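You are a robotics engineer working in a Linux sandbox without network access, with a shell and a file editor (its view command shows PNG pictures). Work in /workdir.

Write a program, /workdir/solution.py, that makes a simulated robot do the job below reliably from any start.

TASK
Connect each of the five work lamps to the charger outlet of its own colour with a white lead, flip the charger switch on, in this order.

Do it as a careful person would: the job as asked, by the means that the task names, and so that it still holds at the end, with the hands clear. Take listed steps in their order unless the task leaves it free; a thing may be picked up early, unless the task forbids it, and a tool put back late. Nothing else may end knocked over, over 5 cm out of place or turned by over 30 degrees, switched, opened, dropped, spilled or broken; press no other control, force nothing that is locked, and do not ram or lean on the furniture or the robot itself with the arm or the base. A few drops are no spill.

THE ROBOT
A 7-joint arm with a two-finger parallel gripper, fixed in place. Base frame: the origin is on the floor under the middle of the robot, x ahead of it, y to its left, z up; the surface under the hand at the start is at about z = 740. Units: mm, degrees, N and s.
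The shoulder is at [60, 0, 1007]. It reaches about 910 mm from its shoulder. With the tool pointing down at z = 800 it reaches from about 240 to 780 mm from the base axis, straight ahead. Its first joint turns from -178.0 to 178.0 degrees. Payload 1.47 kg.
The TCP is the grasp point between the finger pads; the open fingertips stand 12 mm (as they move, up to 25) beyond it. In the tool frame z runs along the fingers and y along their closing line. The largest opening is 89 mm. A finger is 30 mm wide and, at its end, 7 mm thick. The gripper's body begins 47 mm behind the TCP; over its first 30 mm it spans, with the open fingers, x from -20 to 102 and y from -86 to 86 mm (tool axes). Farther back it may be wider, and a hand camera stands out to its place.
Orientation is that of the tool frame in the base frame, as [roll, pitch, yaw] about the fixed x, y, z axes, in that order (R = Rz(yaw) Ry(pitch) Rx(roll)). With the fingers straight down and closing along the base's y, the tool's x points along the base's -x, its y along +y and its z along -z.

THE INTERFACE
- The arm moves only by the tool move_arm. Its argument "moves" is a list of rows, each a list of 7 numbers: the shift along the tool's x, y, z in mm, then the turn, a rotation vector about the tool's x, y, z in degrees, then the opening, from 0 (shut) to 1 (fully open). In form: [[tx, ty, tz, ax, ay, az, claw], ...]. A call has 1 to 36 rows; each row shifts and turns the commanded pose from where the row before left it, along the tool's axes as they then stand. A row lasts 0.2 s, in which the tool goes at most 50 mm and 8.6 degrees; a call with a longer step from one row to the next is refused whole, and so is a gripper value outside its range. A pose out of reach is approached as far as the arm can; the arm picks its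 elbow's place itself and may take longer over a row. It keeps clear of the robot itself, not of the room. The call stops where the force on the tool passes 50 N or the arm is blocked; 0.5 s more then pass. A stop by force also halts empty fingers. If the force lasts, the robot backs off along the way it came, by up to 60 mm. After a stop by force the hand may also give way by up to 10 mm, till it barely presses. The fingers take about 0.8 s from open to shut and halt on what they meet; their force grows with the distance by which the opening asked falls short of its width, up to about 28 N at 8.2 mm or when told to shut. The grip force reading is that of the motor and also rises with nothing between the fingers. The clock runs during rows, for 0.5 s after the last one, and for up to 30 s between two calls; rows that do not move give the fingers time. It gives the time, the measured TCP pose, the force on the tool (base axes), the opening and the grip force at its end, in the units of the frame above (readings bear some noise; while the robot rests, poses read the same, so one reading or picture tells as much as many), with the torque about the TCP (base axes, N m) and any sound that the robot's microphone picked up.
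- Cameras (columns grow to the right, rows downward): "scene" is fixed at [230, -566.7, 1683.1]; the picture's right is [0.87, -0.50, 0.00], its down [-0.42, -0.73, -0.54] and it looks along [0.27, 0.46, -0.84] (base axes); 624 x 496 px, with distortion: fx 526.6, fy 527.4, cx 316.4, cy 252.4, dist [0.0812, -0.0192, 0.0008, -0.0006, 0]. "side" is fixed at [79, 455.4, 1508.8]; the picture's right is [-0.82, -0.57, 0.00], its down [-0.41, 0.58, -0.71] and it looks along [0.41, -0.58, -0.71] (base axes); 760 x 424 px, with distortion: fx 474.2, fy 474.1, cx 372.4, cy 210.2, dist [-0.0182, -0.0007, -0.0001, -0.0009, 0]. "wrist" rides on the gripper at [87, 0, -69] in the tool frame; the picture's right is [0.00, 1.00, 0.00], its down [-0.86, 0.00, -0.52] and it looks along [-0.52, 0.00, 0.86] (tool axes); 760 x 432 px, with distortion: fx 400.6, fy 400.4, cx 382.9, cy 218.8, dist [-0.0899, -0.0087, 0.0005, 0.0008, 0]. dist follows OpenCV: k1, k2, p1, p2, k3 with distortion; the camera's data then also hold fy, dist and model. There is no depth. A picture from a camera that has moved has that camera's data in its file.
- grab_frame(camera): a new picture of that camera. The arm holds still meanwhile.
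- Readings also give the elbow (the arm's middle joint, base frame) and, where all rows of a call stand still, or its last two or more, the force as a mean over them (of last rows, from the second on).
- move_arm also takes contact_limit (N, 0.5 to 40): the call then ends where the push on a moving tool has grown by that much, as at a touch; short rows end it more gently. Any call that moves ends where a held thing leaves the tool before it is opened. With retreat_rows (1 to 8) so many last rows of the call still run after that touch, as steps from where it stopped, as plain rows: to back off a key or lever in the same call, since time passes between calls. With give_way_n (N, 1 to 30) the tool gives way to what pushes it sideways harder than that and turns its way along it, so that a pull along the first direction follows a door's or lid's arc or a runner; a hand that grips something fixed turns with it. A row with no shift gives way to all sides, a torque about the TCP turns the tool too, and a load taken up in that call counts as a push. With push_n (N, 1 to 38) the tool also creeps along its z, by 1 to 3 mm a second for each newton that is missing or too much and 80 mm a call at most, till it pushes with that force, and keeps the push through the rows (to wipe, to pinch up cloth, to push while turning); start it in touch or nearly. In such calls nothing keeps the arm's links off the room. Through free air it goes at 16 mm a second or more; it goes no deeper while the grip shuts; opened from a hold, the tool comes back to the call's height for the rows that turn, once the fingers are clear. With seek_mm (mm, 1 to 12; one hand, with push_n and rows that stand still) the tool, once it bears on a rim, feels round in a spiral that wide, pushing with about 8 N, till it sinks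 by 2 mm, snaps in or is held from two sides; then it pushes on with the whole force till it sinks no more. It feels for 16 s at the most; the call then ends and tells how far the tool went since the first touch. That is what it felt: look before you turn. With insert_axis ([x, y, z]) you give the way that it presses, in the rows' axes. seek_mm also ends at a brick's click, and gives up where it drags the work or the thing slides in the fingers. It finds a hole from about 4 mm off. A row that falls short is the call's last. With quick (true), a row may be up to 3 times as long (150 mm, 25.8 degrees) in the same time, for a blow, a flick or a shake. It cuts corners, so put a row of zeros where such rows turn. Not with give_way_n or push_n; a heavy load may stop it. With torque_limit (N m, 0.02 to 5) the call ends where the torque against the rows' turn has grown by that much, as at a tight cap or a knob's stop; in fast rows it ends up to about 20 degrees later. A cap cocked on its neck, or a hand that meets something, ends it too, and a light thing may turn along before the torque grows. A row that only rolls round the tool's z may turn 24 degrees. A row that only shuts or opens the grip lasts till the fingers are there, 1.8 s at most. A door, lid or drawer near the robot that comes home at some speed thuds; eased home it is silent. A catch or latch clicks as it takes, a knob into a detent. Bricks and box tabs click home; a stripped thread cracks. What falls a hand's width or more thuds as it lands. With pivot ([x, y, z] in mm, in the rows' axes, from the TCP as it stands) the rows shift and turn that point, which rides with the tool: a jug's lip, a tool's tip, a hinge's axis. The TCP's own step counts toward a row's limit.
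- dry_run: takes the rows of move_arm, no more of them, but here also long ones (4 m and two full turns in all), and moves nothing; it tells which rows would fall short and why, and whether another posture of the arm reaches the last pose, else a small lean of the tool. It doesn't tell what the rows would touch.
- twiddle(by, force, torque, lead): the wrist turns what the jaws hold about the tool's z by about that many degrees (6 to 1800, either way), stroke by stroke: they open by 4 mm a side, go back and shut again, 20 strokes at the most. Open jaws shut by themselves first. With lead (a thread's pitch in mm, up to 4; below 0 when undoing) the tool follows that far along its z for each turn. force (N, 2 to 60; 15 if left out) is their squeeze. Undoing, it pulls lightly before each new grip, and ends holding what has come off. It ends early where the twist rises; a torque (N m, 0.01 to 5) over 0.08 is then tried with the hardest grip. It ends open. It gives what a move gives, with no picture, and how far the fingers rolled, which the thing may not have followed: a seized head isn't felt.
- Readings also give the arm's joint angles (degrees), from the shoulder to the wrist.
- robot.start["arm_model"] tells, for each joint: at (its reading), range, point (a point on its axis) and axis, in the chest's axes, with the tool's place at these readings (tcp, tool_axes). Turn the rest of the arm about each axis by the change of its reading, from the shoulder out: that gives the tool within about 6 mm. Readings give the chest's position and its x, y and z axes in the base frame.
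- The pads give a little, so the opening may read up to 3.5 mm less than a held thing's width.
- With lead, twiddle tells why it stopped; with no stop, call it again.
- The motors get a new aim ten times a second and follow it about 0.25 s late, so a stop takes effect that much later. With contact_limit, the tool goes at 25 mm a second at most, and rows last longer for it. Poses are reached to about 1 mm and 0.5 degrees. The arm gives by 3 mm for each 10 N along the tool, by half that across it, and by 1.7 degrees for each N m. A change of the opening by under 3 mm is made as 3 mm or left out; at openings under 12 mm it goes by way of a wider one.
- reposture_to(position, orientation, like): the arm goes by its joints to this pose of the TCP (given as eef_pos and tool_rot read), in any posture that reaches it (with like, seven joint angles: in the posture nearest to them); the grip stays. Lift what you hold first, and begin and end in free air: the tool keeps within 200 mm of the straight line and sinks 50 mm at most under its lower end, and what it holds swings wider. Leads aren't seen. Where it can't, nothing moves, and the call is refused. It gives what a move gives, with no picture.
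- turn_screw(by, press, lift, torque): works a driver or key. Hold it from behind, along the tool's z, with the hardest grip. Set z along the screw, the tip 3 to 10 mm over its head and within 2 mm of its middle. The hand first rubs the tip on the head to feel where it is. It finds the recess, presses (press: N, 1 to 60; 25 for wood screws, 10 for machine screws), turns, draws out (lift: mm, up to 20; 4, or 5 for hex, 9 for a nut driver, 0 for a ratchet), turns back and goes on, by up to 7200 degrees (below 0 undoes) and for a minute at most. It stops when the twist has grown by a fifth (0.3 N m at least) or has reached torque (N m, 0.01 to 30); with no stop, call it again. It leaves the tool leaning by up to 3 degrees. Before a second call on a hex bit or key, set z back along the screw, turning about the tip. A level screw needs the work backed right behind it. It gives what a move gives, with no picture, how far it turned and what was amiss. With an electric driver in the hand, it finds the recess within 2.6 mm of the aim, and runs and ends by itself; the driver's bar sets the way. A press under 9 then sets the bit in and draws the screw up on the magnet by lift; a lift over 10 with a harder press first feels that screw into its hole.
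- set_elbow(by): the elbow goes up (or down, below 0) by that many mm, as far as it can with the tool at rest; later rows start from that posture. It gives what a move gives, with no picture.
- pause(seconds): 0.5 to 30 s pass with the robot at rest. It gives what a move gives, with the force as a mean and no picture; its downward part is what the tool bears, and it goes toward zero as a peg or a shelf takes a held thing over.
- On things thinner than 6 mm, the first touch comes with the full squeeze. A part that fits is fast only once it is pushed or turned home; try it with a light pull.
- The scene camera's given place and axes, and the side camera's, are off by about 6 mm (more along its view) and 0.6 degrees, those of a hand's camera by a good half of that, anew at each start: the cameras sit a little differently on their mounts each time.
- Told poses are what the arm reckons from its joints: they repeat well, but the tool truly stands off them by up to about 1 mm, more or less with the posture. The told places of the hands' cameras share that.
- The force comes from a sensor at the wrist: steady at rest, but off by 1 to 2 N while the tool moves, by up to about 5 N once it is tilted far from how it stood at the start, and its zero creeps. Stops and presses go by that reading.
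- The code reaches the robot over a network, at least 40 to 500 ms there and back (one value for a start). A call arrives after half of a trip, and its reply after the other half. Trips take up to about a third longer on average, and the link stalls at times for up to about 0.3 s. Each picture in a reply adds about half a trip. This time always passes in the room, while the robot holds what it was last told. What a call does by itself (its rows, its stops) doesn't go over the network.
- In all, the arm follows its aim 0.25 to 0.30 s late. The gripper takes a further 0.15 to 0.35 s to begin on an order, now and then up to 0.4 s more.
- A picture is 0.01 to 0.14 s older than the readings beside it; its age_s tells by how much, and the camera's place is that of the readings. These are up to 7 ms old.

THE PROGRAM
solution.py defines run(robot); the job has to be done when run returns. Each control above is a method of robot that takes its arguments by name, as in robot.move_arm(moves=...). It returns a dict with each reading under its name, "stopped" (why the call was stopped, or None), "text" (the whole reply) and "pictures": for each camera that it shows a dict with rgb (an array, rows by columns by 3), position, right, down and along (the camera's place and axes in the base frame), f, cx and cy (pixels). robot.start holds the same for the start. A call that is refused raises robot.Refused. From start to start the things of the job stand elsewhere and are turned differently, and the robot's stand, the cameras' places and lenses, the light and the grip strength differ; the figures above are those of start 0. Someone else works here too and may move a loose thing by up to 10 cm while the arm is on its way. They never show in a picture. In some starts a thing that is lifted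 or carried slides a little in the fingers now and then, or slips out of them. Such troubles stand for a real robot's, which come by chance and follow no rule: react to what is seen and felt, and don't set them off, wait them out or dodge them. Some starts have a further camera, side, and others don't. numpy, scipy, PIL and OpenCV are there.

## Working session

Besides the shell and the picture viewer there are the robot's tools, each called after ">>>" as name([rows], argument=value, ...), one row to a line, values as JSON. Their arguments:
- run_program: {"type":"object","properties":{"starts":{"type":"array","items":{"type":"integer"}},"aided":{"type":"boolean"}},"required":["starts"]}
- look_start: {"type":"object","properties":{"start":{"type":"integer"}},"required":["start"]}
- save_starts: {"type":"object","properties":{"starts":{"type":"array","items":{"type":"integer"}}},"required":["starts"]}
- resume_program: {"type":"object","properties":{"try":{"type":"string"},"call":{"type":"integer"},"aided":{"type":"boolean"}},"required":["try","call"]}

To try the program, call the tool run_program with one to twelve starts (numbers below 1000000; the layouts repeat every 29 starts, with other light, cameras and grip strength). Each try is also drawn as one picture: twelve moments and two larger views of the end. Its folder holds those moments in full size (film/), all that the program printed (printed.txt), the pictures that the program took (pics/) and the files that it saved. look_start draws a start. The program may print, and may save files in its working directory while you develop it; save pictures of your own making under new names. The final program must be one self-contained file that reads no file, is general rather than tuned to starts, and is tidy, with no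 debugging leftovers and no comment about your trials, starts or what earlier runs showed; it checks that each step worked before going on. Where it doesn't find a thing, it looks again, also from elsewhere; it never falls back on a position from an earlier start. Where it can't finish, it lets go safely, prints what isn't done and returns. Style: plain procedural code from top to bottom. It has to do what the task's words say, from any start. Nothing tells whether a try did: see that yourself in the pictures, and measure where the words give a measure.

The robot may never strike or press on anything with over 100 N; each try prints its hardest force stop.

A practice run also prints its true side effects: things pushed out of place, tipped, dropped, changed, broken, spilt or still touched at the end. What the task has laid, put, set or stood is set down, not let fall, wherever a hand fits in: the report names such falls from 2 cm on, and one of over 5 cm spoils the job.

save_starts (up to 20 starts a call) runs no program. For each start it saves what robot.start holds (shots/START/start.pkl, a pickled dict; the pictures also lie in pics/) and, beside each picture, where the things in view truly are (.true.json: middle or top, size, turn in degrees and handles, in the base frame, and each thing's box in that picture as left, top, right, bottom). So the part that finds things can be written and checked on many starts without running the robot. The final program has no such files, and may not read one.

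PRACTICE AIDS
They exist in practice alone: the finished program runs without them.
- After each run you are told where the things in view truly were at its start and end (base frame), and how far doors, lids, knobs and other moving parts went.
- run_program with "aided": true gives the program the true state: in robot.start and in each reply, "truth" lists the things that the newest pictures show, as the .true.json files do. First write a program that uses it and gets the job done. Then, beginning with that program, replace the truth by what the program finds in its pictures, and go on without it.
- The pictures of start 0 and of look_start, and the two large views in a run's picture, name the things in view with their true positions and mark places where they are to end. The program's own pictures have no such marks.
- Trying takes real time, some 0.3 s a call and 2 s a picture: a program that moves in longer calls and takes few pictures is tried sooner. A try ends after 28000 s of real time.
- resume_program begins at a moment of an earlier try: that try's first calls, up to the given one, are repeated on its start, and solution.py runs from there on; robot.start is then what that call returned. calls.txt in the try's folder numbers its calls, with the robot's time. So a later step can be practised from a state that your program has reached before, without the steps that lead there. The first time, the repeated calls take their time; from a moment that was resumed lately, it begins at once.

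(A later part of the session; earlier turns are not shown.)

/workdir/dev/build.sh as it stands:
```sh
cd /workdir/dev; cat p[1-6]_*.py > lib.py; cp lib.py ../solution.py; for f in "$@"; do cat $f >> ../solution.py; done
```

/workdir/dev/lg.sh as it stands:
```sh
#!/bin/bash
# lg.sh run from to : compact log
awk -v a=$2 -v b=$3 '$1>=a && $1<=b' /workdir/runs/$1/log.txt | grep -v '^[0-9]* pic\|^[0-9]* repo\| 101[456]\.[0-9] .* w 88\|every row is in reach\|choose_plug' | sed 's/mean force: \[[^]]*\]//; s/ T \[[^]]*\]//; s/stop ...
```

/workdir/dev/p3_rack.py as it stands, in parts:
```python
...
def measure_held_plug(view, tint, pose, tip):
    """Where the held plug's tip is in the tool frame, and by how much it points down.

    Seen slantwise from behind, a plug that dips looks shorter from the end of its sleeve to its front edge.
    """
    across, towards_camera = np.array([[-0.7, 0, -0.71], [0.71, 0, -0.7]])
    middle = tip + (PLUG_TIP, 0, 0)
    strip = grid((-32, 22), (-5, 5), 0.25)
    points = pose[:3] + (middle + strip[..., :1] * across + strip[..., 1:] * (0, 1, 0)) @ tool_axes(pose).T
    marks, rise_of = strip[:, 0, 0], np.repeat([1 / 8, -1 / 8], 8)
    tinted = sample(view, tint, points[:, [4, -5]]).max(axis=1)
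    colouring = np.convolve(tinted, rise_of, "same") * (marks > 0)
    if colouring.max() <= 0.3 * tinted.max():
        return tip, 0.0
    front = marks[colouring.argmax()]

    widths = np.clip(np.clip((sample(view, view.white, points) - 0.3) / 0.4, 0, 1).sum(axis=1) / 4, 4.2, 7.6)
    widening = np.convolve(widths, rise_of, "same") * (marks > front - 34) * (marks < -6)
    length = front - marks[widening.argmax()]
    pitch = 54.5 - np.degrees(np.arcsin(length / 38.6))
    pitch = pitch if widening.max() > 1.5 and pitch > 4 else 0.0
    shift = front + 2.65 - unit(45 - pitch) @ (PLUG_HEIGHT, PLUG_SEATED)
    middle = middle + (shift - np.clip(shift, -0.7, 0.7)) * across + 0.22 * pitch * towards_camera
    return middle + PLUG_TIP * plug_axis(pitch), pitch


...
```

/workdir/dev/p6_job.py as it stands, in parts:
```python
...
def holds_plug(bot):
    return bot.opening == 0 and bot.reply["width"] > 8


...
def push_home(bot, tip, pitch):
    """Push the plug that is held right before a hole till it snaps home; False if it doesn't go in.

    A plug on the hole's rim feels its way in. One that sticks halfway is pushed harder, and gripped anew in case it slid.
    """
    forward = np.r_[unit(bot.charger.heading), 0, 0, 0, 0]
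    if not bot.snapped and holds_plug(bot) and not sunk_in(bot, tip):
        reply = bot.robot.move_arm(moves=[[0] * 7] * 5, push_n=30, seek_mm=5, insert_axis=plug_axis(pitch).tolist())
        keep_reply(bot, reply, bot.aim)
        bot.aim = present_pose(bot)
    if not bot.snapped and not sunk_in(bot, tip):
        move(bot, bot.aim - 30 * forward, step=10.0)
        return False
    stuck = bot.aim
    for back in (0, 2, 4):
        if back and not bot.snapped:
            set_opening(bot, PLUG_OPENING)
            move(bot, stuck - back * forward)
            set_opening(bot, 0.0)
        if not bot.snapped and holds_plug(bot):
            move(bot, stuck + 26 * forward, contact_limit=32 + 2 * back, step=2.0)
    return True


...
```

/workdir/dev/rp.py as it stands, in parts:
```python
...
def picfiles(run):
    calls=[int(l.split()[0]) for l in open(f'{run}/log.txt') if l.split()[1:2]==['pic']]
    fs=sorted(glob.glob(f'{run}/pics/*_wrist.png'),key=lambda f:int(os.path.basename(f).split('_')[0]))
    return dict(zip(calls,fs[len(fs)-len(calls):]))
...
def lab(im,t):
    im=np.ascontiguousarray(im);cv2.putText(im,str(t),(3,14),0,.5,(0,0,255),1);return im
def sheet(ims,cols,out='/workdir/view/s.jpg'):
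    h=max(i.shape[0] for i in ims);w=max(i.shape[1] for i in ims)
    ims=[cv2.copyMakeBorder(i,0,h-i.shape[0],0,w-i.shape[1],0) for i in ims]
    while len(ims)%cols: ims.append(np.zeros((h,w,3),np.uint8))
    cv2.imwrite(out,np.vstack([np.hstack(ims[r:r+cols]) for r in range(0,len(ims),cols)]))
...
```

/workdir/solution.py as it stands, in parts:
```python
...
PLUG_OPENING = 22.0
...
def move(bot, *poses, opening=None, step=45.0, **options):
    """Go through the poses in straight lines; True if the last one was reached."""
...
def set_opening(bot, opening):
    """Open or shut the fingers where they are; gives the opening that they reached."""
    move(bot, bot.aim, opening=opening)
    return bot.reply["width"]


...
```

View /workdir/view/s.jpg

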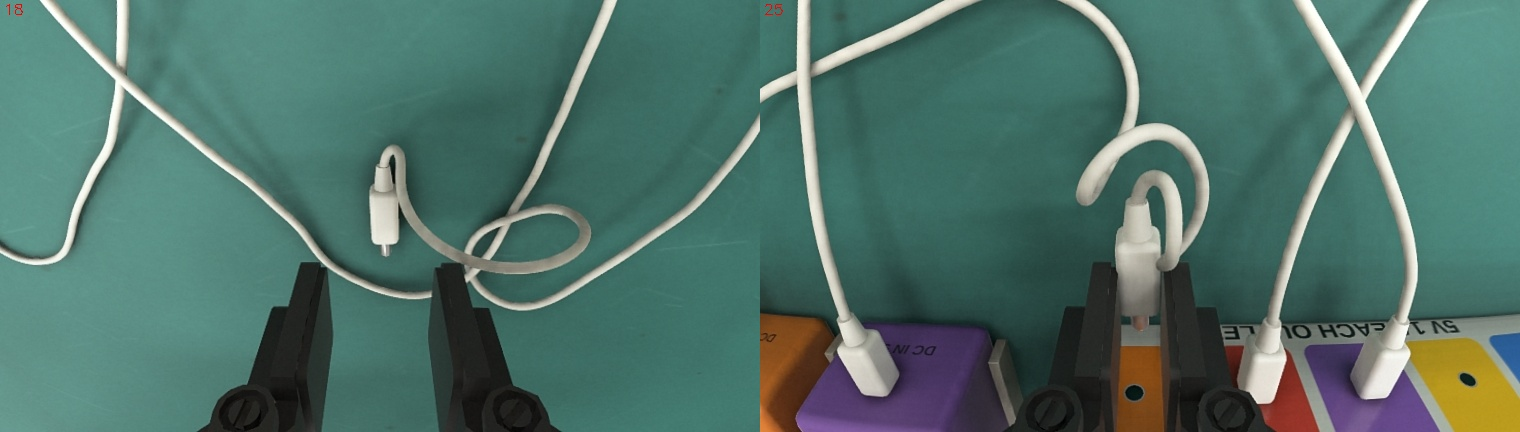

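```bash
cd /workdir && cat > dev/t.py <<'E'
from rp import *
ims=[]
for run,k in (('021_start99',25),('016_start99',232),('016_start99',147)):
    run='/workdir/runs/'+run
    im=cv2.imread(picfiles(run)[k])[150:432,290:470]
    ims.append(lab(cv2.resize(im,None,fx=2.4,fy=2.4,interpolation=cv2.INTER_CUBIC),k))
sheet(ims,3)
E
cd dev && python t.py
```

```text
(no output)
```

View /workdir/view/s.jpg

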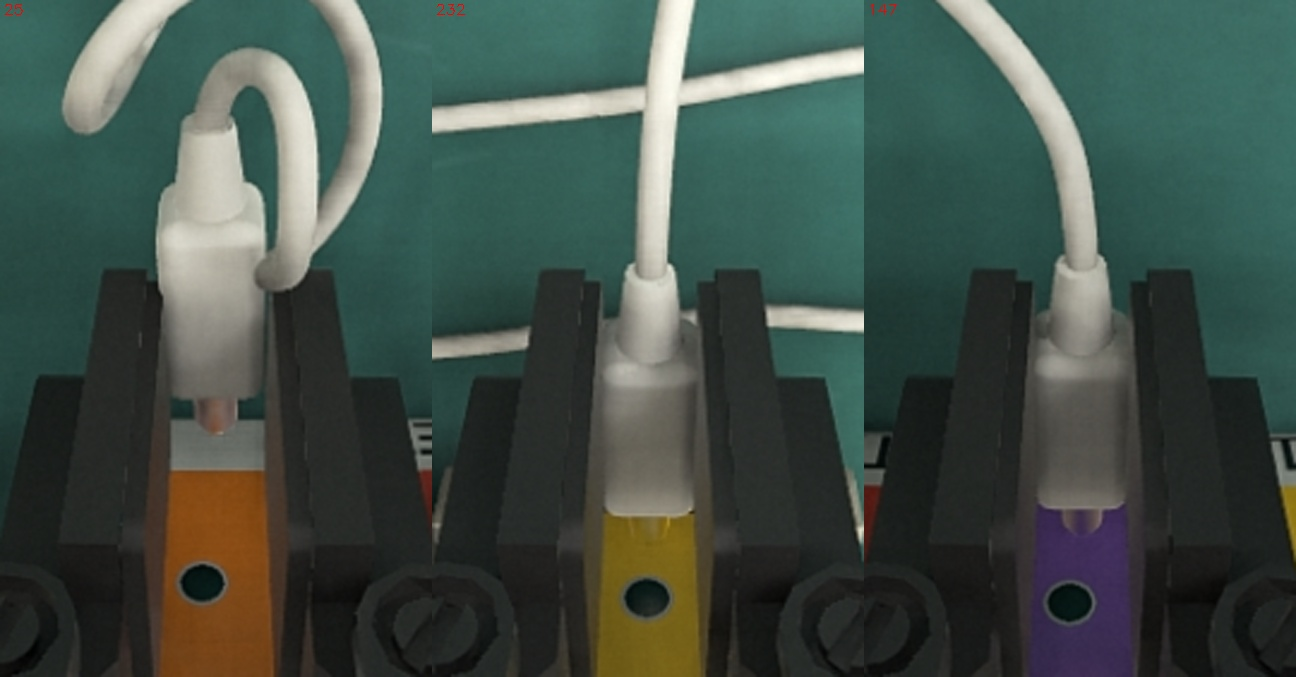

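```bash
cd /workdir && grep -h measure_held runs/016_*/log.txt | wc -l; grep measure_held runs/016_*/log.txt | sed 's/runs.//; s/.log.txt//; s/[][]/ /g' | awk '($4<-30.5 || $4>-27.5 || $6<19 || $6>21.8 || $7>0)' | sed 's/  */ /g'; grep -B2 -A3 "contact_limit': 7.* w 0.0" runs/016_*/log.txt | sed 's/runs.//; s/.log.txt//; s/ T \[[^]]*\]//; s/ j3.* e [0-9]*//; s/  */ /g' | cut -c1-170; grep -c 'left the tool' runs/01[346]_*/log.txt | grep -v ':0'
```

```text
109
016_start106:234 measure_held_plug -> -28.8 0. 18.8 0.0 
016_start96-250 move 2 t508 [619. 229.4 766.2 0.1 -0.7 0. ] F [0.4, 0.7, 0.3] w 13.3 mean force: [-0.61, 0.58, 0.32]
016_start96-250 take -> 13.3
016_start96:251 move 17 {'contact_limit': 7} t515 [524.3 215.6 814. 0.2 -0.8 0. ] F [1.7, -0.3, -1.6] w 0.0 stopped in row 8: limit
016_start96-252 move 2 t517 [523.8 216.2 813.7 0.2 -0.4 0.1] F [0.8, 0.0, -0.7] w 21.6 mean force: [1.07, -0.05, -0.86]
016_start96-253 move 6 {'contact_limit': 6} t520 [528.6 213.6 866.3 0.1 -0.5 0.2] F [2.1, -1.9, -1.9] w 21.9 stopped in row 3: limit
016_start96-254 move 3 {'contact_limit': 6} t523 [545.4 199.1 813.7 0.1 -0.4 0.2] F [-0.2, 0.3, 1.9] w 21.6 
runs/013_start1/log.txt:1
runs/013_start23/log.txt:1
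runs/013_start4/log.txt:3
```

```bash
cd /workdir/dev && python - <<'E'
def sub(f,a,b,n=1):
    s=open(f).read(); assert s.count(a)==n,(f,a,s.count(a)); open(f,'w').write(s.replace(a,b))
sub('p6_job.py','''        if back and not bot.snapped:
            set_opening(bot, PLUG_OPENING)
            move(bot, stuck - back * forward)
            set_opening(bot, 0.0)
        if not bot.snapped and holds_plug(bot):
            move(bot, stuck + 26 * forward, contact_limit=32 + 2 * back, step=2.0)
    return True
''','''        if bot.snapped or not holds_plug(bot):
            break
        if back:
            set_opening(bot, PLUG_OPENING)
            move(bot, stuck - back * forward)
            set_opening(bot, 0.0)
        if holds_plug(bot):
            move(bot, stuck + 26 * forward, contact_limit=32 + 2 * back, step=2.0)
    return bot.snapped or holds_plug(bot)
''')
sub('p3_rack.py','np.arcsin(length / 38.6)','np.arcsin(min(length / 38.6, 1))')
E
bash build.sh dbg.py; python -c "import ast;ast.parse(open('/workdir/solution.py').read())"
```

```text
(no output)
```

>>> run_program(starts=[134,136,138,140,141,143,144,125,133,127,137,139])

```text
start 134: the program ran to its end; ended at 780 s after 397 calls; force stops 0; side effects: none; picture: runs/022_start134/film.png
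truly, at the start (base frame, mm): charging lead middle [418.0, 148.0, 742.0]; charging plug middle [392.0, 22.0, 746.0], turned -107.0 degrees; charging plug middle [435.0, 21.0, 746.0], turned -79.0 degrees; charging lead middle [615.0, 170.0, 742.0]; charging plug middle [603.0, 42.0, 746.0], turned -101.0 degrees; charging plug middle [647.0, 45.0, 746.0], turned -73.0 degrees; charging lead middle [575.0, -211.0, 742.0]; charging plug middle [587.0, -83.0, 746.0], turned -76.0 degrees; charging plug middle [630.0, -95.0, 746.0], turned 89.0 degrees; charging lead middle [578.0, -359.0, 743.0]; charging plug middle [566.0, -232.0, 746.0], turned -95.0 degrees; charging plug middle [610.0, -234.0, 746.0], turned 164.0 degrees; charging lead middle [502.0, -445.0, 743.0]; charging plug middle [532.0, -319.0, 746.0], turned 67.0 degrees; charging plug middle [572.0, -337.0, 746.0], turned -114.0 degrees; charger switch middle [739.0, -176.0, 818.0], slid to 0.0 (shut 0.0, open 14.0)
truly, at the end (base frame, mm): charging lead middle [418.0, 148.0, 742.0]; charging plug middle [392.0, 22.0, 746.0], turned -107.0 degrees; charging plug middle [435.0, 21.0, 746.0], turned -7.0 degrees; charging lead middle [546.0, 60.0, 755.0]; charging plug middle [662.0, -27.0, 776.0], turned 155.0 degrees; charging plug middle [663.0, 150.0, 776.0], turned -47.0 degrees; charging lead middle [584.0, -87.0, 752.0]; charging plug middle [663.0, 70.0, 776.0], turned 13.0 degrees; charging plug middle [632.0, -94.0, 746.0], turned 178.0 degrees; charging lead middle [571.0, -325.0, 742.0]; charging plug middle [561.0, -174.0, 746.0], turned -98.0 degrees; charging plug middle [611.0, -233.0, 746.0], turned -108.0 degrees; charging lead middle [500.0, -443.0, 743.0]; charging plug middle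 [532.0, -319.0, 746.0], turned 57.0 degrees; charging plug middle [570.0, -335.0, 746.0], turned -121.0 degrees; charger switch middle [739.0, -176.0, 818.0], slid to 0.0 (shut 0.0, open 14.0)
truly, parts that move: charger switch slides from 0 (shut) to 14 (open) mm: 0 at the start, 0 to 0 on the way, 0 at the end
Not done: these lamps aren't connected, so the charger stays off: red, orange, yellow, purple
40:bO 64:draw_o 64:bL! 93:bL 122:rL 147:draw_o 147:rO! 172:draw_o 172:rO! 197:draw_o 197:rO! 222:draw_o 222:rO! 247:draw_o 247:rO! 272:draw_o 272:rO! 297:draw_o 297:rO! 322:draw_o 322:rO! 347:draw_o 347:rO! 372:draw_o 372:rO! 397:draw_o 397:rO! real 2186s r-157/72 o-201/-377 y-69/231 b-25/152 p-113/-298

start 136: the program ran to its end; ended at 605 s after 324 calls; force stops 0; side effects: none; picture: runs/022_start136/film.png
truly, at the start (base frame, mm): charging lead middle [355.0, 144.0, 742.0]; charging plug middle [395.0, 22.0, 746.0], turned -77.0 degrees; charging plug middle [434.0, 42.0, 746.0], turned -49.0 degrees; charging lead middle [559.0, 207.0, 742.0]; charging plug middle [524.0, 83.0, 746.0], turned -111.0 degrees; charging plug middle [567.0, 79.0, 746.0], turned -83.0 degrees; charging lead middle [551.0, -182.0, 742.0]; charging plug middle [534.0, -82.0, 746.0], turned -162.0 degrees; charging plug middle [571.0, -58.0, 746.0], turned 167.0 degrees; charging lead middle [366.0, -385.0, 742.0]; charging plug middle [398.0, -260.0, 746.0], turned -105.0 degrees; charging plug middle [438.0, -278.0, 746.0], turned -124.0 degrees; charging lead middle [558.0, -413.0, 742.0]; charging plug middle [528.0, -288.0, 746.0], turned 94.0 degrees; charging plug middle [572.0, -285.0, 746.0], turned -110.0 degrees; charger switch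 middle [739.0, -176.0, 818.0], slid to 0.0 (shut 0.0, open 14.0)
truly, at the end (base frame, mm): charging lead middle [543.0, 64.0, 757.0]; charging plug middle [662.0, -27.0, 776.0], turned 164.0 degrees; charging plug middle [662.0, 151.0, 776.0], turned 130.0 degrees; charging lead middle [566.0, 80.0, 757.0]; charging plug middle [662.0, -71.0, 776.0], turned -168.0 degrees; charging plug middle [662.0, 231.0, 776.0], turned 164.0 degrees; charging lead middle [554.0, -59.0, 753.0]; charging plug middle [662.0, 70.0, 776.0], turned 170.0 degrees; charging plug middle [661.0, -159.0, 776.0], turned 67.0 degrees; charging lead middle [542.0, -292.0, 756.0]; charging plug middle [662.0, -203.0, 776.0], turned 17.0 degrees; charging plug middle [660.0, -379.0, 776.0], turned 3.0 degrees; charging lead middle [544.0, -213.0, 754.0]; charging plug middle [661.0, -115.0, 775.0], turned -2.0 degrees; charging plug middle [662.0, -300.0, 776.0], turned 25.0 degrees; charger switch middle [739.0, -190.0, 818.0], slid to 14.0 (shut 0.0, open 14.0)
truly, parts that move: charger switch slides from 0 (shut) to 14 (open) mm: 0 at the start, 0 to 14 on the way, 14 at the end
Done: all five lamps are connected and the charger is on.
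40:rO 69:rL 98:yL 127:yO 156:pL 185:pO 214:bL 243:bO 272:oL 301:oO 324:switch real 2383s r-157/71 o-201/-377 y-69/229 b-25/150 p-113/-297

start 138: the program ran to its end; ended at 632 s after 331 calls; force stops 0; side effects: none; picture: runs/022_start138/film.png
truly, at the start (base frame, mm): charging lead middle [433.0, 91.0, 742.0]; charging plug middle [377.0, -25.0, 746.0], turned -121.0 degrees; charging plug middle [419.0, -37.0, 746.0], turned -93.0 degrees; charging lead middle [503.0, 224.0, 742.0]; charging plug middle [536.0, 100.0, 746.0], turned -81.0 degrees; charging plug middle [576.0, 118.0, 746.0], turned -53.0 degrees; charging lead middle [476.0, -164.0, 742.0]; charging plug middle [474.0, -35.0, 746.0], turned -90.0 degrees; charging plug middle [518.0, -42.0, 746.0], turned -109.0 degrees; charging lead middle [339.0, -361.0, 742.0]; charging plug middle [389.0, -242.0, 746.0], turned -114.0 degrees; charging plug middle [426.0, -266.0, 746.0], turned -132.0 degrees; charging lead middle [521.0, -489.0, 742.0]; charging plug middle [537.0, -361.0, 746.0], turned -98.0 degrees; charging plug middle [579.0, -374.0, 746.0], turned -117.0 degrees; charger switch middle [739.0, -176.0, 818.0], slid to 0.0 (shut 0.0, open 14.0)
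truly, at the end (base frame, mm): charging lead middle [550.0, -43.0, 757.0]; charging plug middle [662.0, -159.0, 776.0], turned 108.0 degrees; charging plug middle [663.0, 70.0, 776.0], turned 168.0 degrees; charging lead middle [565.0, 80.0, 757.0]; charging plug middle [662.0, -71.0, 776.0], turned 3.0 degrees; charging plug middle [662.0, 230.0, 776.0], turned 98.0 degrees; charging lead middle [544.0, 58.0, 756.0]; charging plug middle [662.0, 150.0, 776.0], turned -3.0 degrees; charging plug middle [662.0, -27.0, 776.0], turned 69.0 degrees; charging lead middle [544.0, -210.0, 757.0]; charging plug middle [662.0, -115.0, 776.0], turned -170.0 degrees; charging plug middle [662.0, -300.0, 776.0], turned 163.0 degrees; charging lead middle [544.0, -296.0, 757.0]; charging plug middle [662.0, -203.0, 776.0], turned 168.0 degrees; charging plug middle [663.0, -381.0, 776.0], turned 123.0 degrees; charger switch middle [739.0, -190.0, 818.0], slid to 14.0 (shut 0.0, open 14.0)
truly, parts that move: charger switch slides from 0 (shut) to 14 (open) mm: 0 at the start, 0 to 14 on the way, 14 at the end
Done: all five lamps are connected and the charger is on.
40:yL 69:yO 98:bO 128:bL 158:rL 188:rO 217:pL 246:pO 276:oL 308:oO 331:switch real 2414s r-157/73 o-201/-377 y-69/233 b-25/153 p-113/-297

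start 140: the program ran to its end; ended at 5490 s after 2605 calls; force stops 0; side effects: ch yellow tipped; picture: runs/022_start140/film.png
truly, at the start (base frame, mm): charging lead middle [514.0, 199.0, 743.0]; charging plug middle [464.0, 75.0, 746.0], turned 12.0 degrees; charging plug middle [500.0, 78.0, 746.0], turned -75.0 degrees; charging lead middle [543.0, 208.0, 744.0]; charging plug middle [566.0, 80.0, 746.0], turned 12.0 degrees; charging plug middle [607.0, 97.0, 746.0], turned 5.0 degrees; charging lead middle [508.0, -175.0, 742.0]; charging plug middle [462.0, -58.0, 746.0], turned -52.0 degrees; charging plug middle [504.0, -45.0, 746.0], turned 116.0 degrees; charging lead middle [461.0, -389.0, 742.0]; charging plug middle [415.0, -269.0, 746.0], turned -70.0 degrees; charging plug middle [458.0, -260.0, 746.0], turned -89.0 degrees; charging lead middle [569.0, -387.0, 742.0]; charging plug middle [546.0, -261.0, 746.0], turned -102.0 degrees; charging plug middle [590.0, -260.0, 746.0], turned -100.0 degrees; charger switch middle [739.0, -176.0, 818.0], slid to 0.0 (shut 0.0, open 14.0)
truly, at the end (base frame, mm): charging lead middle [523.0, -113.0, 762.0]; charging plug middle [661.0, -27.0, 776.0], turned -121.0 degrees; charging plug middle [554.0, -251.0, 748.0], turned -69.0 degrees; charging lead middle [561.0, 23.0, 773.0]; charging plug middle [659.0, -7.0, 755.0], turned -15.0 degrees; charging plug middle [659.0, 148.0, 776.0], turned 89.0 degrees; charging lead middle [550.0, -50.0, 755.0]; charging plug middle [661.0, 70.0, 777.0], turned 178.0 degrees; charging plug middle [661.0, -159.0, 776.0], turned 6.0 degrees; charging lead middle [551.0, -232.0, 747.0]; charging plug middle [389.0, -264.0, 746.0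], turned -30.0 degrees; charging plug middle [583.0, -74.0, 750.0], turned -118.0 degrees; charging lead middle [546.0, -216.0, 751.0]; charging plug middle [661.0, -115.0, 775.0], turned 6.0 degrees; charging plug middle [663.0, -299.0, 776.0], turned 26.0 degrees; charger switch middle [739.0, -176.0, 818.0], slid to 0.0 (shut 0.0, open 14.0)
truly, parts that move: charger switch slides from 0 (shut) to 14 (open) mm: 0 at the start, 0 to 0 on the way, 0 at the end
Not done: these lamps aren't connected, so the charger stays off: orange, yellow
29:pL! 59:pL 83:draw_o 83:pO! 112:pO 138:draw_o 138:oL! 171:lay_do 171:yL! 211:return 239:return 267:return 295:return 323:return 351:return 380:bL 409:bO 437:lay_do 437:yL! 484:return 519:return 554:return 589:return 624:return 659:return 683:draw_o 683:rO! 730:return 765:return 800:return 829:return 863:return 892:return 921:rO 968:return 1003:return 1038:return 1073:return 1102:return 1136:return 1154:oO! 1202:return 1237:return 1272:return 1307:return 1342:return 1377:return 1396:rL! 1444:return 1473:return 1507:return 1542:return 1577:return 1612:return 1646:lay_do 1646:rL! 1687:return 1721:return 1756:return 1791:return 1826:return 1861:return 1890:rL 1937:return 1966:return 2000:return 2029:return 2063:return 2098:return 2131:lay_do 2131:oL! 2178:return 2207:return 2241:return 2276:return 2311:return 2340:return 2378:lay_do 2378:oO! 2425:return 2454:return 2488:return 2517:return 2551:return 2586:return 2604:yO! real 16167s r-159/70 o-203/-378 b-27/148 p-115/-298 y-71/147

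start 141: the program ran to its end; ended at 902 s after 486 calls; force stops 0; side effects: none; picture: runs/022_start141/film.png
truly, at the start (base frame, mm): charging lead middle [551.0, 44.0, 743.0]; charging plug middle [596.0, -66.0, 746.0], turned -75.0 degrees; charging plug middle [638.0, -54.0, 746.0], turned 127.0 degrees; charging lead middle [637.0, 256.0, 742.0]; charging plug middle [587.0, 147.0, 746.0], turned 19.0 degrees; charging plug middle [625.0, 125.0, 746.0], turned 74.0 degrees; charging lead middle [563.0, -88.0, 742.0]; charging plug middle [491.0, 19.0, 746.0], turned -50.0 degrees; charging plug middle [532.0, 37.0, 746.0], turned 119.0 degrees; charging lead middle [439.0, -402.0, 742.0]; charging plug middle [451.0, -273.0, 746.0], turned -97.0 degrees; charging plug middle [493.0, -285.0, 746.0], turned -115.0 degrees; charging lead middle [624.0, -386.0, 742.0]; charging plug middle [564.0, -280.0, 746.0], turned -85.0 degrees; charging plug middle [600.0, -256.0, 746.0], turned 107.0 degrees; charger switch middle [739.0, -176.0, 818.0], slid to 0.0 (shut 0.0, open 14.0)
truly, at the end (base frame, mm): charging lead middle [567.0, 129.0, 765.0]; charging plug middle [574.0, -20.0, 747.0], turned 19.0 degrees; charging plug middle [662.0, 230.0, 776.0], turned -89.0 degrees; charging lead middle [546.0, 52.0, 769.0]; charging plug middle [661.0, -26.0, 775.0], turned -174.0 degrees; charging plug middle [663.0, 150.0, 776.0], turned 147.0 degrees; charging lead middle [582.0, 11.0, 769.0]; charging plug middle [661.0, -158.0, 776.0], turned 82.0 degrees; charging plug middle [660.0, 72.0, 776.0], turned 33.0 degrees; charging lead middle [439.0, -402.0, 742.0]; charging plug middle [451.0, -273.0, 746.0], turned -97.0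 degrees; charging plug middle [493.0, -285.0, 746.0], turned -115.0 degrees; charging lead middle [624.0, -386.0, 742.0]; charging plug middle [564.0, -283.0, 746.0], turned -138.0 degrees; charging plug middle [600.0, -256.0, 746.0], turned 27.0 degrees; charger switch middle [739.0, -176.0, 818.0], slid to 0.0 (shut 0.0, open 14.0)
truly, parts that move: charger switch slides from 0 (shut) to 14 (open) mm: 0 at the start, 0 to 0 on the way, 0 at the end
Not done: these lamps aren't connected, so the charger stays off: orange, yellow, purple
41:rO 67:draw_o 67:rL! 96:rL 125:bO 154:bL 181:draw_o 181:yL! 219:yL 234:yO! 257:lay_do 257:yO! 276:draw_o 276:yO! 305:draw_o 305:yO! 323:draw_o 323:yO! 360:draw_o 360:yO! 387:draw_o 387:yO! 423:draw_o 423:yO! 450:draw_o 450:yO! 486:draw_o 486:yO! real 3892s r-158/71 o-202/-379 y-70/230 b-26/151 p-114/-299

start 143: the program ran to its end; ended at 782 s after 349 calls; force stops 0; side effects: none; picture: runs/022_start143/film.png
truly, at the start (base frame, mm): charging lead middle [413.0, 134.0, 742.0]; charging plug middle [408.0, 6.0, 746.0], turned -97.0 degrees; charging plug middle [452.0, 12.0, 746.0], turned -69.0 degrees; charging lead middle [560.0, 53.0, 742.0]; charging plug middle [596.0, -70.0, 746.0], turned -79.0 degrees; charging plug middle [636.0, -51.0, 746.0], turned -51.0 degrees; charging lead middle [378.0, -201.0, 742.0]; charging plug middle [433.0, -84.0, 746.0], turned -116.0 degrees; charging plug middle [469.0, -109.0, 746.0], turned -135.0 degrees; charging lead middle [451.0, -374.0, 742.0]; charging plug middle [439.0, -245.0, 746.0], turned -86.0 degrees; charging plug middle [483.0, -249.0, 746.0], turned -105.0 degrees; charging lead middle [534.0, -396.0, 742.0]; charging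 plug middle [581.0, -276.0, 746.0], turned -113.0 degrees; charging plug middle [619.0, -299.0, 746.0], turned -131.0 degrees; charger switch middle [739.0, -176.0, 818.0], slid to 0.0 (shut 0.0, open 14.0)
truly, at the end (base frame, mm): charging lead middle [544.0, 63.0, 755.0]; charging plug middle [662.0, -27.0, 776.0], turned 165.0 degrees; charging plug middle [662.0, 150.0, 776.0], turned -172.0 degrees; charging lead middle [570.0, 82.0, 757.0]; charging plug middle [662.0, -71.0, 776.0], turned -146.0 degrees; charging plug middle [662.0, 230.0, 776.0], turned 75.0 degrees; charging lead middle [550.0, -46.0, 756.0]; charging plug middle [662.0, 70.0, 776.0], turned 5.0 degrees; charging plug middle [662.0, -159.0, 775.0], turned 4.0 degrees; charging lead middle [547.0, -265.0, 757.0]; charging plug middle [662.0, -203.0, 776.0], turned 38.0 degrees; charging plug middle [660.0, -379.0, 776.0], turned 22.0 degrees; charging lead middle [547.0, -225.0, 756.0]; charging plug middle [662.0, -115.0, 776.0], turned -7.0 degrees; charging plug middle [662.0, -300.0, 776.0], turned 15.0 degrees; charger switch middle [739.0, -190.0, 818.0], slid to 14.0 (shut 0.0, open 14.0)
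truly, parts that move: charger switch slides from 0 (shut) to 14 (open) mm: 0 at the start, 0 to 14 on the way, 14 at the end
Done: all five lamps are connected and the charger is on.
35:draw_o 35:yL! 64:yL 93:yO 122:bL 151:bO 180:rO 210:rL 239:oL 268:oO 297:pL 326:pO 349:switch real 2756s r-158/73 o-202/-378 y-70/232 b-26/152 p-114/-297

start 144: the program ran to its end; ended at 689 s after 354 calls; force stops 0; side effects: none; picture: runs/022_start144/film.png
truly, at the start (base frame, mm): charging lead middle [393.0, 117.0, 742.0]; charging plug middle [363.0, -8.0, 746.0], turned -109.0 degrees; charging plug middle [407.0, -11.0, 746.0], turned -81.0 degrees; charging lead middle [597.0, 256.0, 742.0]; charging plug middle [566.0, 132.0, 746.0], turned -109.0 degrees; charging plug middle [610.0, 128.0, 746.0], turned -81.0 degrees; charging lead middle [547.0, -143.0, 742.0]; charging plug middle [577.0, -18.0, 746.0], turned -105.0 degrees; charging plug middle [617.0, -35.0, 746.0], turned -123.0 degrees; charging lead middle [419.0, -365.0, 742.0]; charging plug middle [440.0, -238.0, 746.0], turned -101.0 degrees; charging plug middle [482.0, -252.0, 746.0], turned -119.0 degrees; charging lead middle [635.0, -372.0, 742.0]; charging plug middle [601.0, -255.0, 746.0], turned -87.0 degrees; charging plug middle [642.0, -240.0, 746.0], turned 94.0 degrees; charger switch middle [739.0, -176.0, 818.0], slid to 0.0 (shut 0.0, open 14.0)
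truly, at the end (base frame, mm): charging lead middle [543.0, 63.0, 757.0]; charging plug middle [662.0, -27.0, 776.0], turned -17.0 degrees; charging plug middle [663.0, 150.0, 776.0], turned 99.0 degrees; charging lead middle [565.0, 79.0, 758.0]; charging plug middle [662.0, -71.0, 776.0], turned 5.0 degrees; charging plug middle [662.0, 230.0, 776.0], turned 72.0 degrees; charging lead middle [551.0, -44.0, 756.0]; charging plug middle [663.0, 70.0, 776.0], turned -3.0 degrees; charging plug middle [662.0, -159.0, 776.0], turned 163.0 degrees; charging lead middle [543.0, -208.0, 758.0]; charging plug middle [662.0, -115.0, 776.0], turned 171.0 degrees; charging plug middle [660.0, -299.0, 776.0], turned 143.0 degrees; charging lead middle [545.0, -290.0, 755.0]; charging plug middle [662.0, -203.0, 776.0], turned 67.0 degrees; charging plug middle [663.0, -380.0, 776.0], turned 160.0 degrees; charger switch middle [739.0, -190.0, 818.0], slid to 14.0 (shut 0.0, open 14.0)
truly, parts that move: charger switch slides from 0 (shut) to 14 (open) mm: 0 at the start, 0 to 14 on the way, 14 at the end
Done: all five lamps are connected and the charger is on.
40:rL 69:rO 98:pL 127:pO 156:oO 182:draw_o 182:oL! 211:oL 243:yL 272:yO 301:bL 331:bO 354:switch real 2480s r-158/72 o-202/-378 y-70/230 b-26/151 p-114/-299

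start 125: the program ran to its end; ended at 612 s after 327 calls; force stops 0; side effects: none; picture: runs/022_start125/film.png
truly, at the start (base frame, mm): charging lead middle [404.0, 123.0, 742.0]; charging plug middle [368.0, 0.0, 746.0], turned -112.0 degrees; charging plug middle [412.0, -5.0, 746.0], turned -84.0 degrees; charging lead middle [552.0, 190.0, 742.0]; charging plug middle [527.0, 64.0, 746.0], turned -107.0 degrees; charging plug middle [571.0, 63.0, 746.0], turned -79.0 degrees; charging lead middle [504.0, -155.0, 742.0]; charging plug middle [446.0, -37.0, 746.0], turned 103.0 degrees; charging plug middle [489.0, -33.0, 746.0], turned -143.0 degrees; charging lead middle [400.0, -346.0, 742.0]; charging plug middle [437.0, -223.0, 746.0], turned -108.0 degrees; charging plug middle [477.0, -242.0, 746.0], turned -126.0 degrees; charging lead middle [586.0, -503.0, 742.0]; charging plug middle [570.0, -375.0, 746.0], turned -84.0 degrees; charging plug middle [614.0, -377.0, 746.0], turned -103.0 degrees; charger switch middle [739.0, -176.0, 818.0], slid to 0.0 (shut 0.0, open 14.0)
truly, at the end (base frame, mm): charging lead middle [550.0, -44.0, 758.0]; charging plug middle [662.0, -159.0, 776.0], turned 3.0 degrees; charging plug middle [663.0, 70.0, 776.0], turned 129.0 degrees; charging lead middle [566.0, 81.0, 757.0]; charging plug middle [662.0, -71.0, 776.0], turned 7.0 degrees; charging plug middle [660.0, 229.0, 776.0], turned 161.0 degrees; charging lead middle [544.0, 49.0, 756.0]; charging plug middle [663.0, 150.0, 776.0], turned -169.0 degrees; charging plug middle [661.0, -27.0, 776.0], turned 19.0 degrees; charging lead middle [543.0, -209.0, 755.0]; charging plug middle [662.0, -115.0, 776.0], turned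 -129.0 degrees; charging plug middle [660.0, -299.0, 776.0], turned -11.0 degrees; charging lead middle [543.0, -291.0, 757.0]; charging plug middle [662.0, -203.0, 776.0], turned -122.0 degrees; charging plug middle [662.0, -381.0, 776.0], turned 155.0 degrees; charger switch middle [739.0, -190.0, 818.0], slid to 14.0 (shut 0.0, open 14.0)
truly, parts that move: charger switch slides from 0 (shut) to 14 (open) mm: 0 at the start, 0 to 14 on the way, 14 at the end
Done: all five lamps are connected and the charger is on.
40:yL 69:yO 98:bO 128:bL 157:pL 186:pO 215:oO 244:oL 275:rL 304:rO 327:switch real 2309s r-159/71 o-203/-378 y-71/229 b-27/150 p-115/-299

start 133: the program ran to its end; ended at 657 s after 353 calls; force stops 0; side effects: none; picture: runs/022_start133/film.png
truly, at the start (base frame, mm): charging lead middle [422.0, 45.0, 742.0]; charging plug middle [397.0, -81.0, 746.0], turned -106.0 degrees; charging plug middle [441.0, -82.0, 746.0], turned -78.0 degrees; charging lead middle [601.0, 130.0, 742.0]; charging plug middle [578.0, 3.0, 746.0], turned -105.0 degrees; charging plug middle [622.0, 3.0, 746.0], turned -77.0 degrees; charging lead middle [576.0, -182.0, 742.0]; charging plug middle [489.0, -87.0, 746.0], turned -49.0 degrees; charging plug middle [527.0, -63.0, 746.0], turned -68.0 degrees; charging lead middle [489.0, -348.0, 742.0]; charging plug middle [395.0, -260.0, 746.0], turned -44.0 degrees; charging plug middle [430.0, -234.0, 746.0], turned -63.0 degrees; charging lead middle [643.0, -457.0, 742.0]; charging plug middle [603.0, -335.0, 746.0], turned -73.0 degrees; charging plug middle [647.0, -328.0, 746.0], turned -92.0 degrees; charger switch middle [739.0, -226.0, 818.0], slid to 0.0 (shut 0.0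, open 14.0)
truly, at the end (base frame, mm): charging lead middle [543.0, 14.0, 757.0]; charging plug middle [662.0, -77.0, 776.0], turned 137.0 degrees; charging plug middle [662.0, 100.0, 776.0], turned 118.0 degrees; charging lead middle [568.0, 29.0, 758.0]; charging plug middle [662.0, -121.0, 776.0], turned -168.0 degrees; charging plug middle [659.0, 180.0, 776.0], turned 154.0 degrees; charging lead middle [553.0, -93.0, 757.0]; charging plug middle [663.0, 20.0, 776.0], turned 140.0 degrees; charging plug middle [662.0, -209.0, 776.0], turned 84.0 degrees; charging lead middle [547.0, -265.0, 755.0]; charging plug middle [662.0, -165.0, 776.0], turned 137.0 degrees; charging plug middle [662.0, -350.0, 776.0], turned 72.0 degrees; charging lead middle [547.0, -352.0, 754.0]; charging plug middle [662.0, -253.0, 776.0], turned 58.0 degrees; charging plug middle [660.0, -429.0, 776.0], turned -86.0 degrees; charger switch middle [739.0, -240.0, 818.0], slid to 14.0 (shut 0.0, open 14.0)
truly, parts that move: charger switch slides from 0 (shut) to 14 (open) mm: 0 at the start, 0 to 14 on the way, 14 at the end
Done: all five lamps are connected and the charger is on.
40:oO 66:draw_o 66:oL! 96:oL 125:yL 154:yO 183:rO 212:rL 242:bL 272:bO 301:pL 330:pO 353:switch real 2569s r-209/21 o-253/-428 y-121/180 b-77/100 p-165/-349

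start 127: the program ran to its end; ended at 940 s after 480 calls; force stops 0; side effects: none; picture: runs/022_start127/film.png
truly, at the start (base frame, mm): charging lead middle [419.0, 299.0, 742.0]; charging plug middle [476.0, 183.0, 746.0], turned -69.0 degrees; charging plug middle [511.0, 209.0, 746.0], turned -41.0 degrees; charging lead middle [624.0, 331.0, 742.0]; charging plug middle [627.0, 216.0, 746.0], turned 16.0 degrees; charging plug middle [670.0, 207.0, 746.0], turned 173.0 degrees; charging lead middle [584.0, -106.0, 742.0]; charging plug middle [519.0, -4.0, 746.0], turned -130.0 degrees; charging plug middle [554.0, 23.0, 746.0], turned 109.0 degrees; charging lead middle [438.0, -377.0, 742.0]; charging plug middle [410.0, -251.0, 746.0], turned -79.0 degrees; charging plug middle [454.0, -249.0, 746.0], turned -98.0 degrees; charging lead middle [602.0, -395.0, 742.0]; charging plug middle [593.0, -266.0, 746.0], turned -87.0 degrees; charging plug middle [637.0, -271.0, 746.0], turned -106.0 degrees; charger switch middle [739.0, -126.0, 818.0], slid to 0.0 (shut 0.0, open 14.0)
truly, at the end (base frame, mm): charging lead middle [542.0, 113.0, 756.0]; charging plug middle [662.0, 23.0, 776.0], turned -155.0 degrees; charging plug middle [660.0, 201.0, 776.0], turned -178.0 degrees; charging lead middle [554.0, 25.0, 759.0]; charging plug middle [662.0, 120.0, 776.0], turned -75.0 degrees; charging plug middle [662.0, -109.0, 776.0], turned -90.0 degrees; charging lead middle [565.0, 130.0, 757.0]; charging plug middle [662.0, 280.0, 776.0], turned -38.0 degrees; charging plug middle [662.0, -21.0, 776.0], turned 43.0 degrees; charging lead middle [557.0, -241.0, 759.0]; charging plug middle [663.0, -330.0, 776.0], turned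 58.0 degrees; charging plug middle [662.0, -153.0, 776.0], turned 152.0 degrees; charging lead middle [545.0, -159.0, 756.0]; charging plug middle [662.0, -65.0, 776.0], turned -64.0 degrees; charging plug middle [663.0, -250.0, 776.0], turned 56.0 degrees; charger switch middle [739.0, -140.0, 818.0], slid to 14.0 (shut 0.0, open 14.0)
truly, parts that move: charger switch slides from 0 (shut) to 14 (open) mm: 0 at the start, 0 to 14 on the way, 14 at the end
Done: all five lamps are connected and the charger is on.
35:lay_do 61:return 96:yO 120:lay_do 120:yL! 149:yL 178:rL 207:rO 236:pL 260:draw_o 260:pO! 289:pO 318:oL 344:draw_o 344:oO! 373:oO 399:draw_o 399:bL! 428:bL 457:bO 480:switch real 3710s r-108/122 o-152/-328 y-20/281 b24/202 p-64/-249

start 137: the program ran to its end; ended at 785 s after 374 calls; force stops 0; side effects: none; picture: runs/022_start137/film.png
truly, at the start (base frame, mm): charging lead middle [407.0, 259.0, 742.0]; charging plug middle [445.0, 136.0, 746.0], turned -78.0 degrees; charging plug middle [484.0, 156.0, 746.0], turned -50.0 degrees; charging lead middle [661.0, 198.0, 742.0]; charging plug middle [636.0, 72.0, 746.0], turned -106.0 degrees; charging plug middle [680.0, 71.0, 746.0], turned -79.0 degrees; charging lead middle [598.0, -12.0, 742.0]; charging plug middle [550.0, 107.0, 746.0], turned -69.0 degrees; charging plug middle [593.0, 116.0, 746.0], turned -88.0 degrees; charging lead middle [528.0, -246.0, 742.0]; charging plug middle [441.0, -151.0, 746.0], turned -49.0 degrees; charging plug middle [478.0, -127.0, 746.0], turned -67.0 degrees; charging lead middle [605.0, -373.0, 742.0]; charging plug middle [632.0, -247.0, 746.0], turned -103.0 degrees; charging plug middle [673.0, -263.0, 746.0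], turned -122.0 degrees; charger switch middle [789.0, -76.0, 818.0], slid to 0.0 (shut 0.0, open 14.0)
truly, at the end (base frame, mm): charging lead middle [594.0, 164.0, 757.0]; charging plug middle [712.0, 73.0, 776.0], turned 2.0 degrees; charging plug middle [713.0, 250.0, 776.0], turned 21.0 degrees; charging lead middle [624.0, 178.0, 758.0]; charging plug middle [712.0, 29.0, 776.0], turned 154.0 degrees; charging plug middle [710.0, 330.0, 776.0], turned -92.0 degrees; charging lead middle [619.0, 95.0, 755.0]; charging plug middle [713.0, 170.0, 776.0], turned 72.0 degrees; charging plug middle [711.0, -58.0, 776.0], turned 45.0 degrees; charging lead middle [594.0, -110.0, 757.0]; charging plug middle [712.0, -15.0, 776.0], turned 154.0 degrees; charging plug middle [713.0, -200.0, 776.0], turned -146.0 degrees; charging lead middle [596.0, -203.0, 756.0]; charging plug middle [712.0, -103.0, 776.0], turned -4.0 degrees; charging plug middle [713.0, -280.0, 776.0], turned 25.0 degrees; charger switch middle [789.0, -90.0, 818.0], slid to 14.0 (shut 0.0, open 14.0)
truly, parts that move: charger switch slides from 0 (shut) to 14 (open) mm: 0 at the start, 0 to 14 on the way, 14 at the end
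Not done: all lamps are connected, but the charger isn't switched on.
40:rO 69:rL 98:yO 124:draw_o 124:yL! 154:yL 183:bL 212:bO 241:oL 273:oO 302:pL 331:pO 374:switch! real 2832s r-57/173 o-101/-277 y31/333 b75/253 p-13/-198

start 139: the program ran to its end; ended at 668 s after 361 calls; force stops 0; side effects: none; picture: runs/022_start139/film.png
truly, at the start (base frame, mm): charging lead middle [375.0, 126.0, 742.0]; charging plug middle [400.0, 0.0, 746.0], turned -84.0 degrees; charging plug middle [441.0, 16.0, 746.0], turned -56.0 degrees; charging lead middle [651.0, 319.0, 742.0]; charging plug middle [641.0, 191.0, 746.0], turned -99.0 degrees; charging plug middle [685.0, 195.0, 746.0], turned -72.0 degrees; charging lead middle [656.0, -45.0, 742.0]; charging plug middle [559.0, 40.0, 746.0], turned 128.0 degrees; charging plug middle [594.0, 68.0, 746.0], turned -55.0 degrees; charging lead middle [427.0, -246.0, 742.0]; charging plug middle [436.0, -118.0, 746.0], turned -95.0 degrees; charging plug middle [479.0, -128.0, 746.0], turned -114.0 degrees; charging lead middle [557.0, -402.0, 742.0]; charging plug middle [607.0, -284.0, 746.0], turned -114.0 degrees; charging plug middle [644.0, -307.0, 746.0], turned -132.0 degrees; charger switch middle [789.0, -126.0, 818.0], slid to 0.0 (shut 0.0, open 14.0)
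truly, at the end (base frame, mm): charging lead middle [593.0, 113.0, 756.0]; charging plug middle [712.0, 23.0, 776.0], turned -161.0 degrees; charging plug middle [712.0, 200.0, 776.0], turned 150.0 degrees; charging lead middle [615.0, 129.0, 757.0]; charging plug middle [712.0, -21.0, 776.0], turned -150.0 degrees; charging plug middle [712.0, 280.0, 776.0], turned 74.0 degrees; charging lead middle [656.0, -16.0, 763.0]; charging plug middle [712.0, 121.0, 776.0], turned 162.0 degrees; charging plug middle [712.0, -109.0, 776.0], turned 121.0 degrees; charging lead middle [596.0, -166.0, 757.0]; charging plug middle [712.0, -65.0, 776.0], turned 17.0 degrees; charging plug middle [710.0, -249.0, 776.0], turned 30.0 degrees; charging lead middle [594.0, -244.0, 756.0]; charging plug middle [712.0, -153.0, 776.0], turned 73.0 degrees; charging plug middle [713.0, -330.0, 776.0], turned -85.0 degrees; charger switch middle [789.0, -140.0, 818.0], slid to 14.0 (shut 0.0, open 14.0)
truly, parts that move: charger switch slides from 0 (shut) to 14 (open) mm: 0 at the start, 0 to 14 on the way, 14 at the end
Done: all five lamps are connected and the charger is on.
37:return 73:oL 102:oO 131:pL 161:pO 190:rO 219:rL 248:yL 279:yO 309:bL 338:bO 361:switch real 2493s r-108/121 o-152/-328 y-20/281 b24/201 p-64/-249
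```

```bash
cd /workdir; bash dev/lg.sh 022_start134 135 200 170 | sed 's/ j3.* e [0-9]*//' | grep -v 'move [0-9]* t[0-9]* .*F \[-\?0\.[0-9], -\?0\.[0-9], -\?0\.[0-9]\]' | head -50; cat > dev/t.py <<'E'
from rp import *
run='/workdir/runs/022_start134'
pf=picfiles(run)
ms=sorted(glob.glob(run+'/map_*.png'))
print([m[-7:-4] for m in ms])
sheet([lab(cv2.imread(m)[:400,150:850],m[-7:-4]) for m in (ms[0],ms[2],ms[4])]+[lab(cv2.imread(pf[137]),137)],2)
E
cd dev && python t.py
```

```text
135 find_leads -> [L([<435.3 23.1 h-91.5 s0.90> <391.8 24.6 h-91.5 s0.88>] None c9 t182) L([<611.8 -231.4 h94.5 s0.93> <560.8 -173.4 h81.0 s0.90>] None c4 t-194) L([<631.
137 find_again [. <631.8 -92.9 h87.0 s0.94>] -> <631.8 -92.9 h88.5 s0.92>
137 plug_is_free True
137 find_again [. <631.8 -92.9 h87.0 s0.94>] -> <631.8 -92.9 h88.5 s0.92>
139 find_hold -> [<623.0 -154.8 h68.1> 63.0]
143 move 3 {'contact_limit': 4} t292 [ 623.5 -155. 772.3 68.1 -0.1 -0.5] F [0.7, 0.6, 0.2] w 14.8 stopped in row 3: limit
145 move 2 {'contact_limit': 4} t295 [ 622.6 -154.9 772.4 68.1 -0.1 0. ] F [0.2, 0.6, 0.8] w 14.8 stopped in row 2: limit
145 take -> 0.0
146 move 2 t297 [ 622. -154.3 772.2 68.1 -0.1 -0.1] F [-1.8, 1.4, 0.1] w 21.5 
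147 move 7 {'contact_limit': 6} t306 [ 623.6 -151.9 955.4 68.1 -0.1 0. ] F [0.6, 0.3, -0.2] w 21.8 
147 draw_out [<631.8 -92.9 h87.0 s0.94> .] -> None
147 lay_better [<631.8 -92.9 h87.0 s0.94> 0 .] -> None
147 plug_in [<631.8 -92.9 h87.0 s0.94> [red outlet]] -> False
160 find_leads -> [L([<435.4 23.3 h-91.5 s0.91> <391.4 24.8 h-93.0 s0.89>] None c8 t180) L([<631.9 -92.7 h87.0 s0.94>] ('red', 'lamp') c5 t-266) L([<569.9 -334.7 h60.0 s0
162 find_again [. <631.9 -92.7 h87.0 s0.94>] -> <631.9 -93.2 h88.5 s0.94>
162 plug_is_free True
162 find_again [. <631.9 -92.7 h87.0 s0.94>] -> <631.9 -93.2 h88.5 s0.94>
164 find_hold -> [<623.6 -153.9 h69.8> 63.0]
168 move 3 {'contact_limit': 4} t340 [ 623.8 -153.3 773.1 69.8 -0. 0.1] F [0.3, 0.5, 0.4] w 14.8 stopped in row 3: limit
170 move 2 {'contact_limit': 4} t342 [ 623.9 -154.1 773. 69.8 -0. 0. ] F [0.1, 0.7, 0.6] w 14.8 stopped in row 2: limit
170 take -> 0.0
171 move 2 t344 [ 621.9 -153.6 772.3 69.8 -0. -0.1] F [-4.2, 2.1, 0.9] w 20.7 
172 move 7 {'contact_limit': 6} t352 [ 625.7 -151.7 955.3 69.8 -0. 0. ] F [0.8, 0.4, 0.0] w 21.8 
172 draw_out [<631.9 -92.7 h87.0 s0.94> .] -> None
172 lay_better [<631.9 -92.7 h87.0 s0.94> 1 .] -> None
172 plug_in [<631.9 -92.7 h87.0 s0.94> [red outlet]] -> False
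185 find_leads -> [L([<435.5 23.3 h-91.5 s0.91> <392.0 24.8 h-91.5 s0.89>] None c7 t180) L([<611.5 -231.2 h94.5 s0.94> <561.0 -172.7 h81.0 s0.90>] None c4 t-194) L([<632.
187 find_again [. <632.0 -92.7 h87.0 s0.94>] -> <631.5 -93.2 h88.5 s0.92>
187 plug_is_free True
187 find_again [. <632.0 -92.7 h87.0 s0.94>] -> <631.5 -93.2 h88.5 s0.92>
189 find_hold -> [<623.6 -153.8 h68.8> 63.0]
193 move 3 {'contact_limit': 4} t387 [ 624.3 -154.1 772.6 68.7 0.1 -0.4] F [0.7, 0.2, 0.4] w 14.8 stopped in row 3: limit
195 move 2 {'contact_limit': 4} t390 [ 623.6 -153.8 772.8 68.7 0.1 0.1] F [-0.2, 0.5, 1.2] w 14.8 stopped in row 2: limit
195 take -> 0.0
196 move 2 t391 [ 622. -153.2 772.2 68.7 0.1 -0.1] F [-3.4, 1.6, 1.2] w 21.1 
197 move 7 {'contact_limit': 6} t400 [ 624.5 -150.7 954.8 68.7 0.1 0.1] F [0.8, 0.4, 0.1] w 21.8 
197 draw_out [<632.0 -92.7 h87.0 s0.94> .] -> None
197 lay_better [<632.0 -92.7 h87.0 s0.94> 2 .] -> None
197 plug_in [<632.0 -92.7 h87.0 s0.94> [red outlet]] -> False
['024', '053', '077', '106', '135', '160', '185', '210', '235', '260', '285', '310', '335', '360', '385']
```

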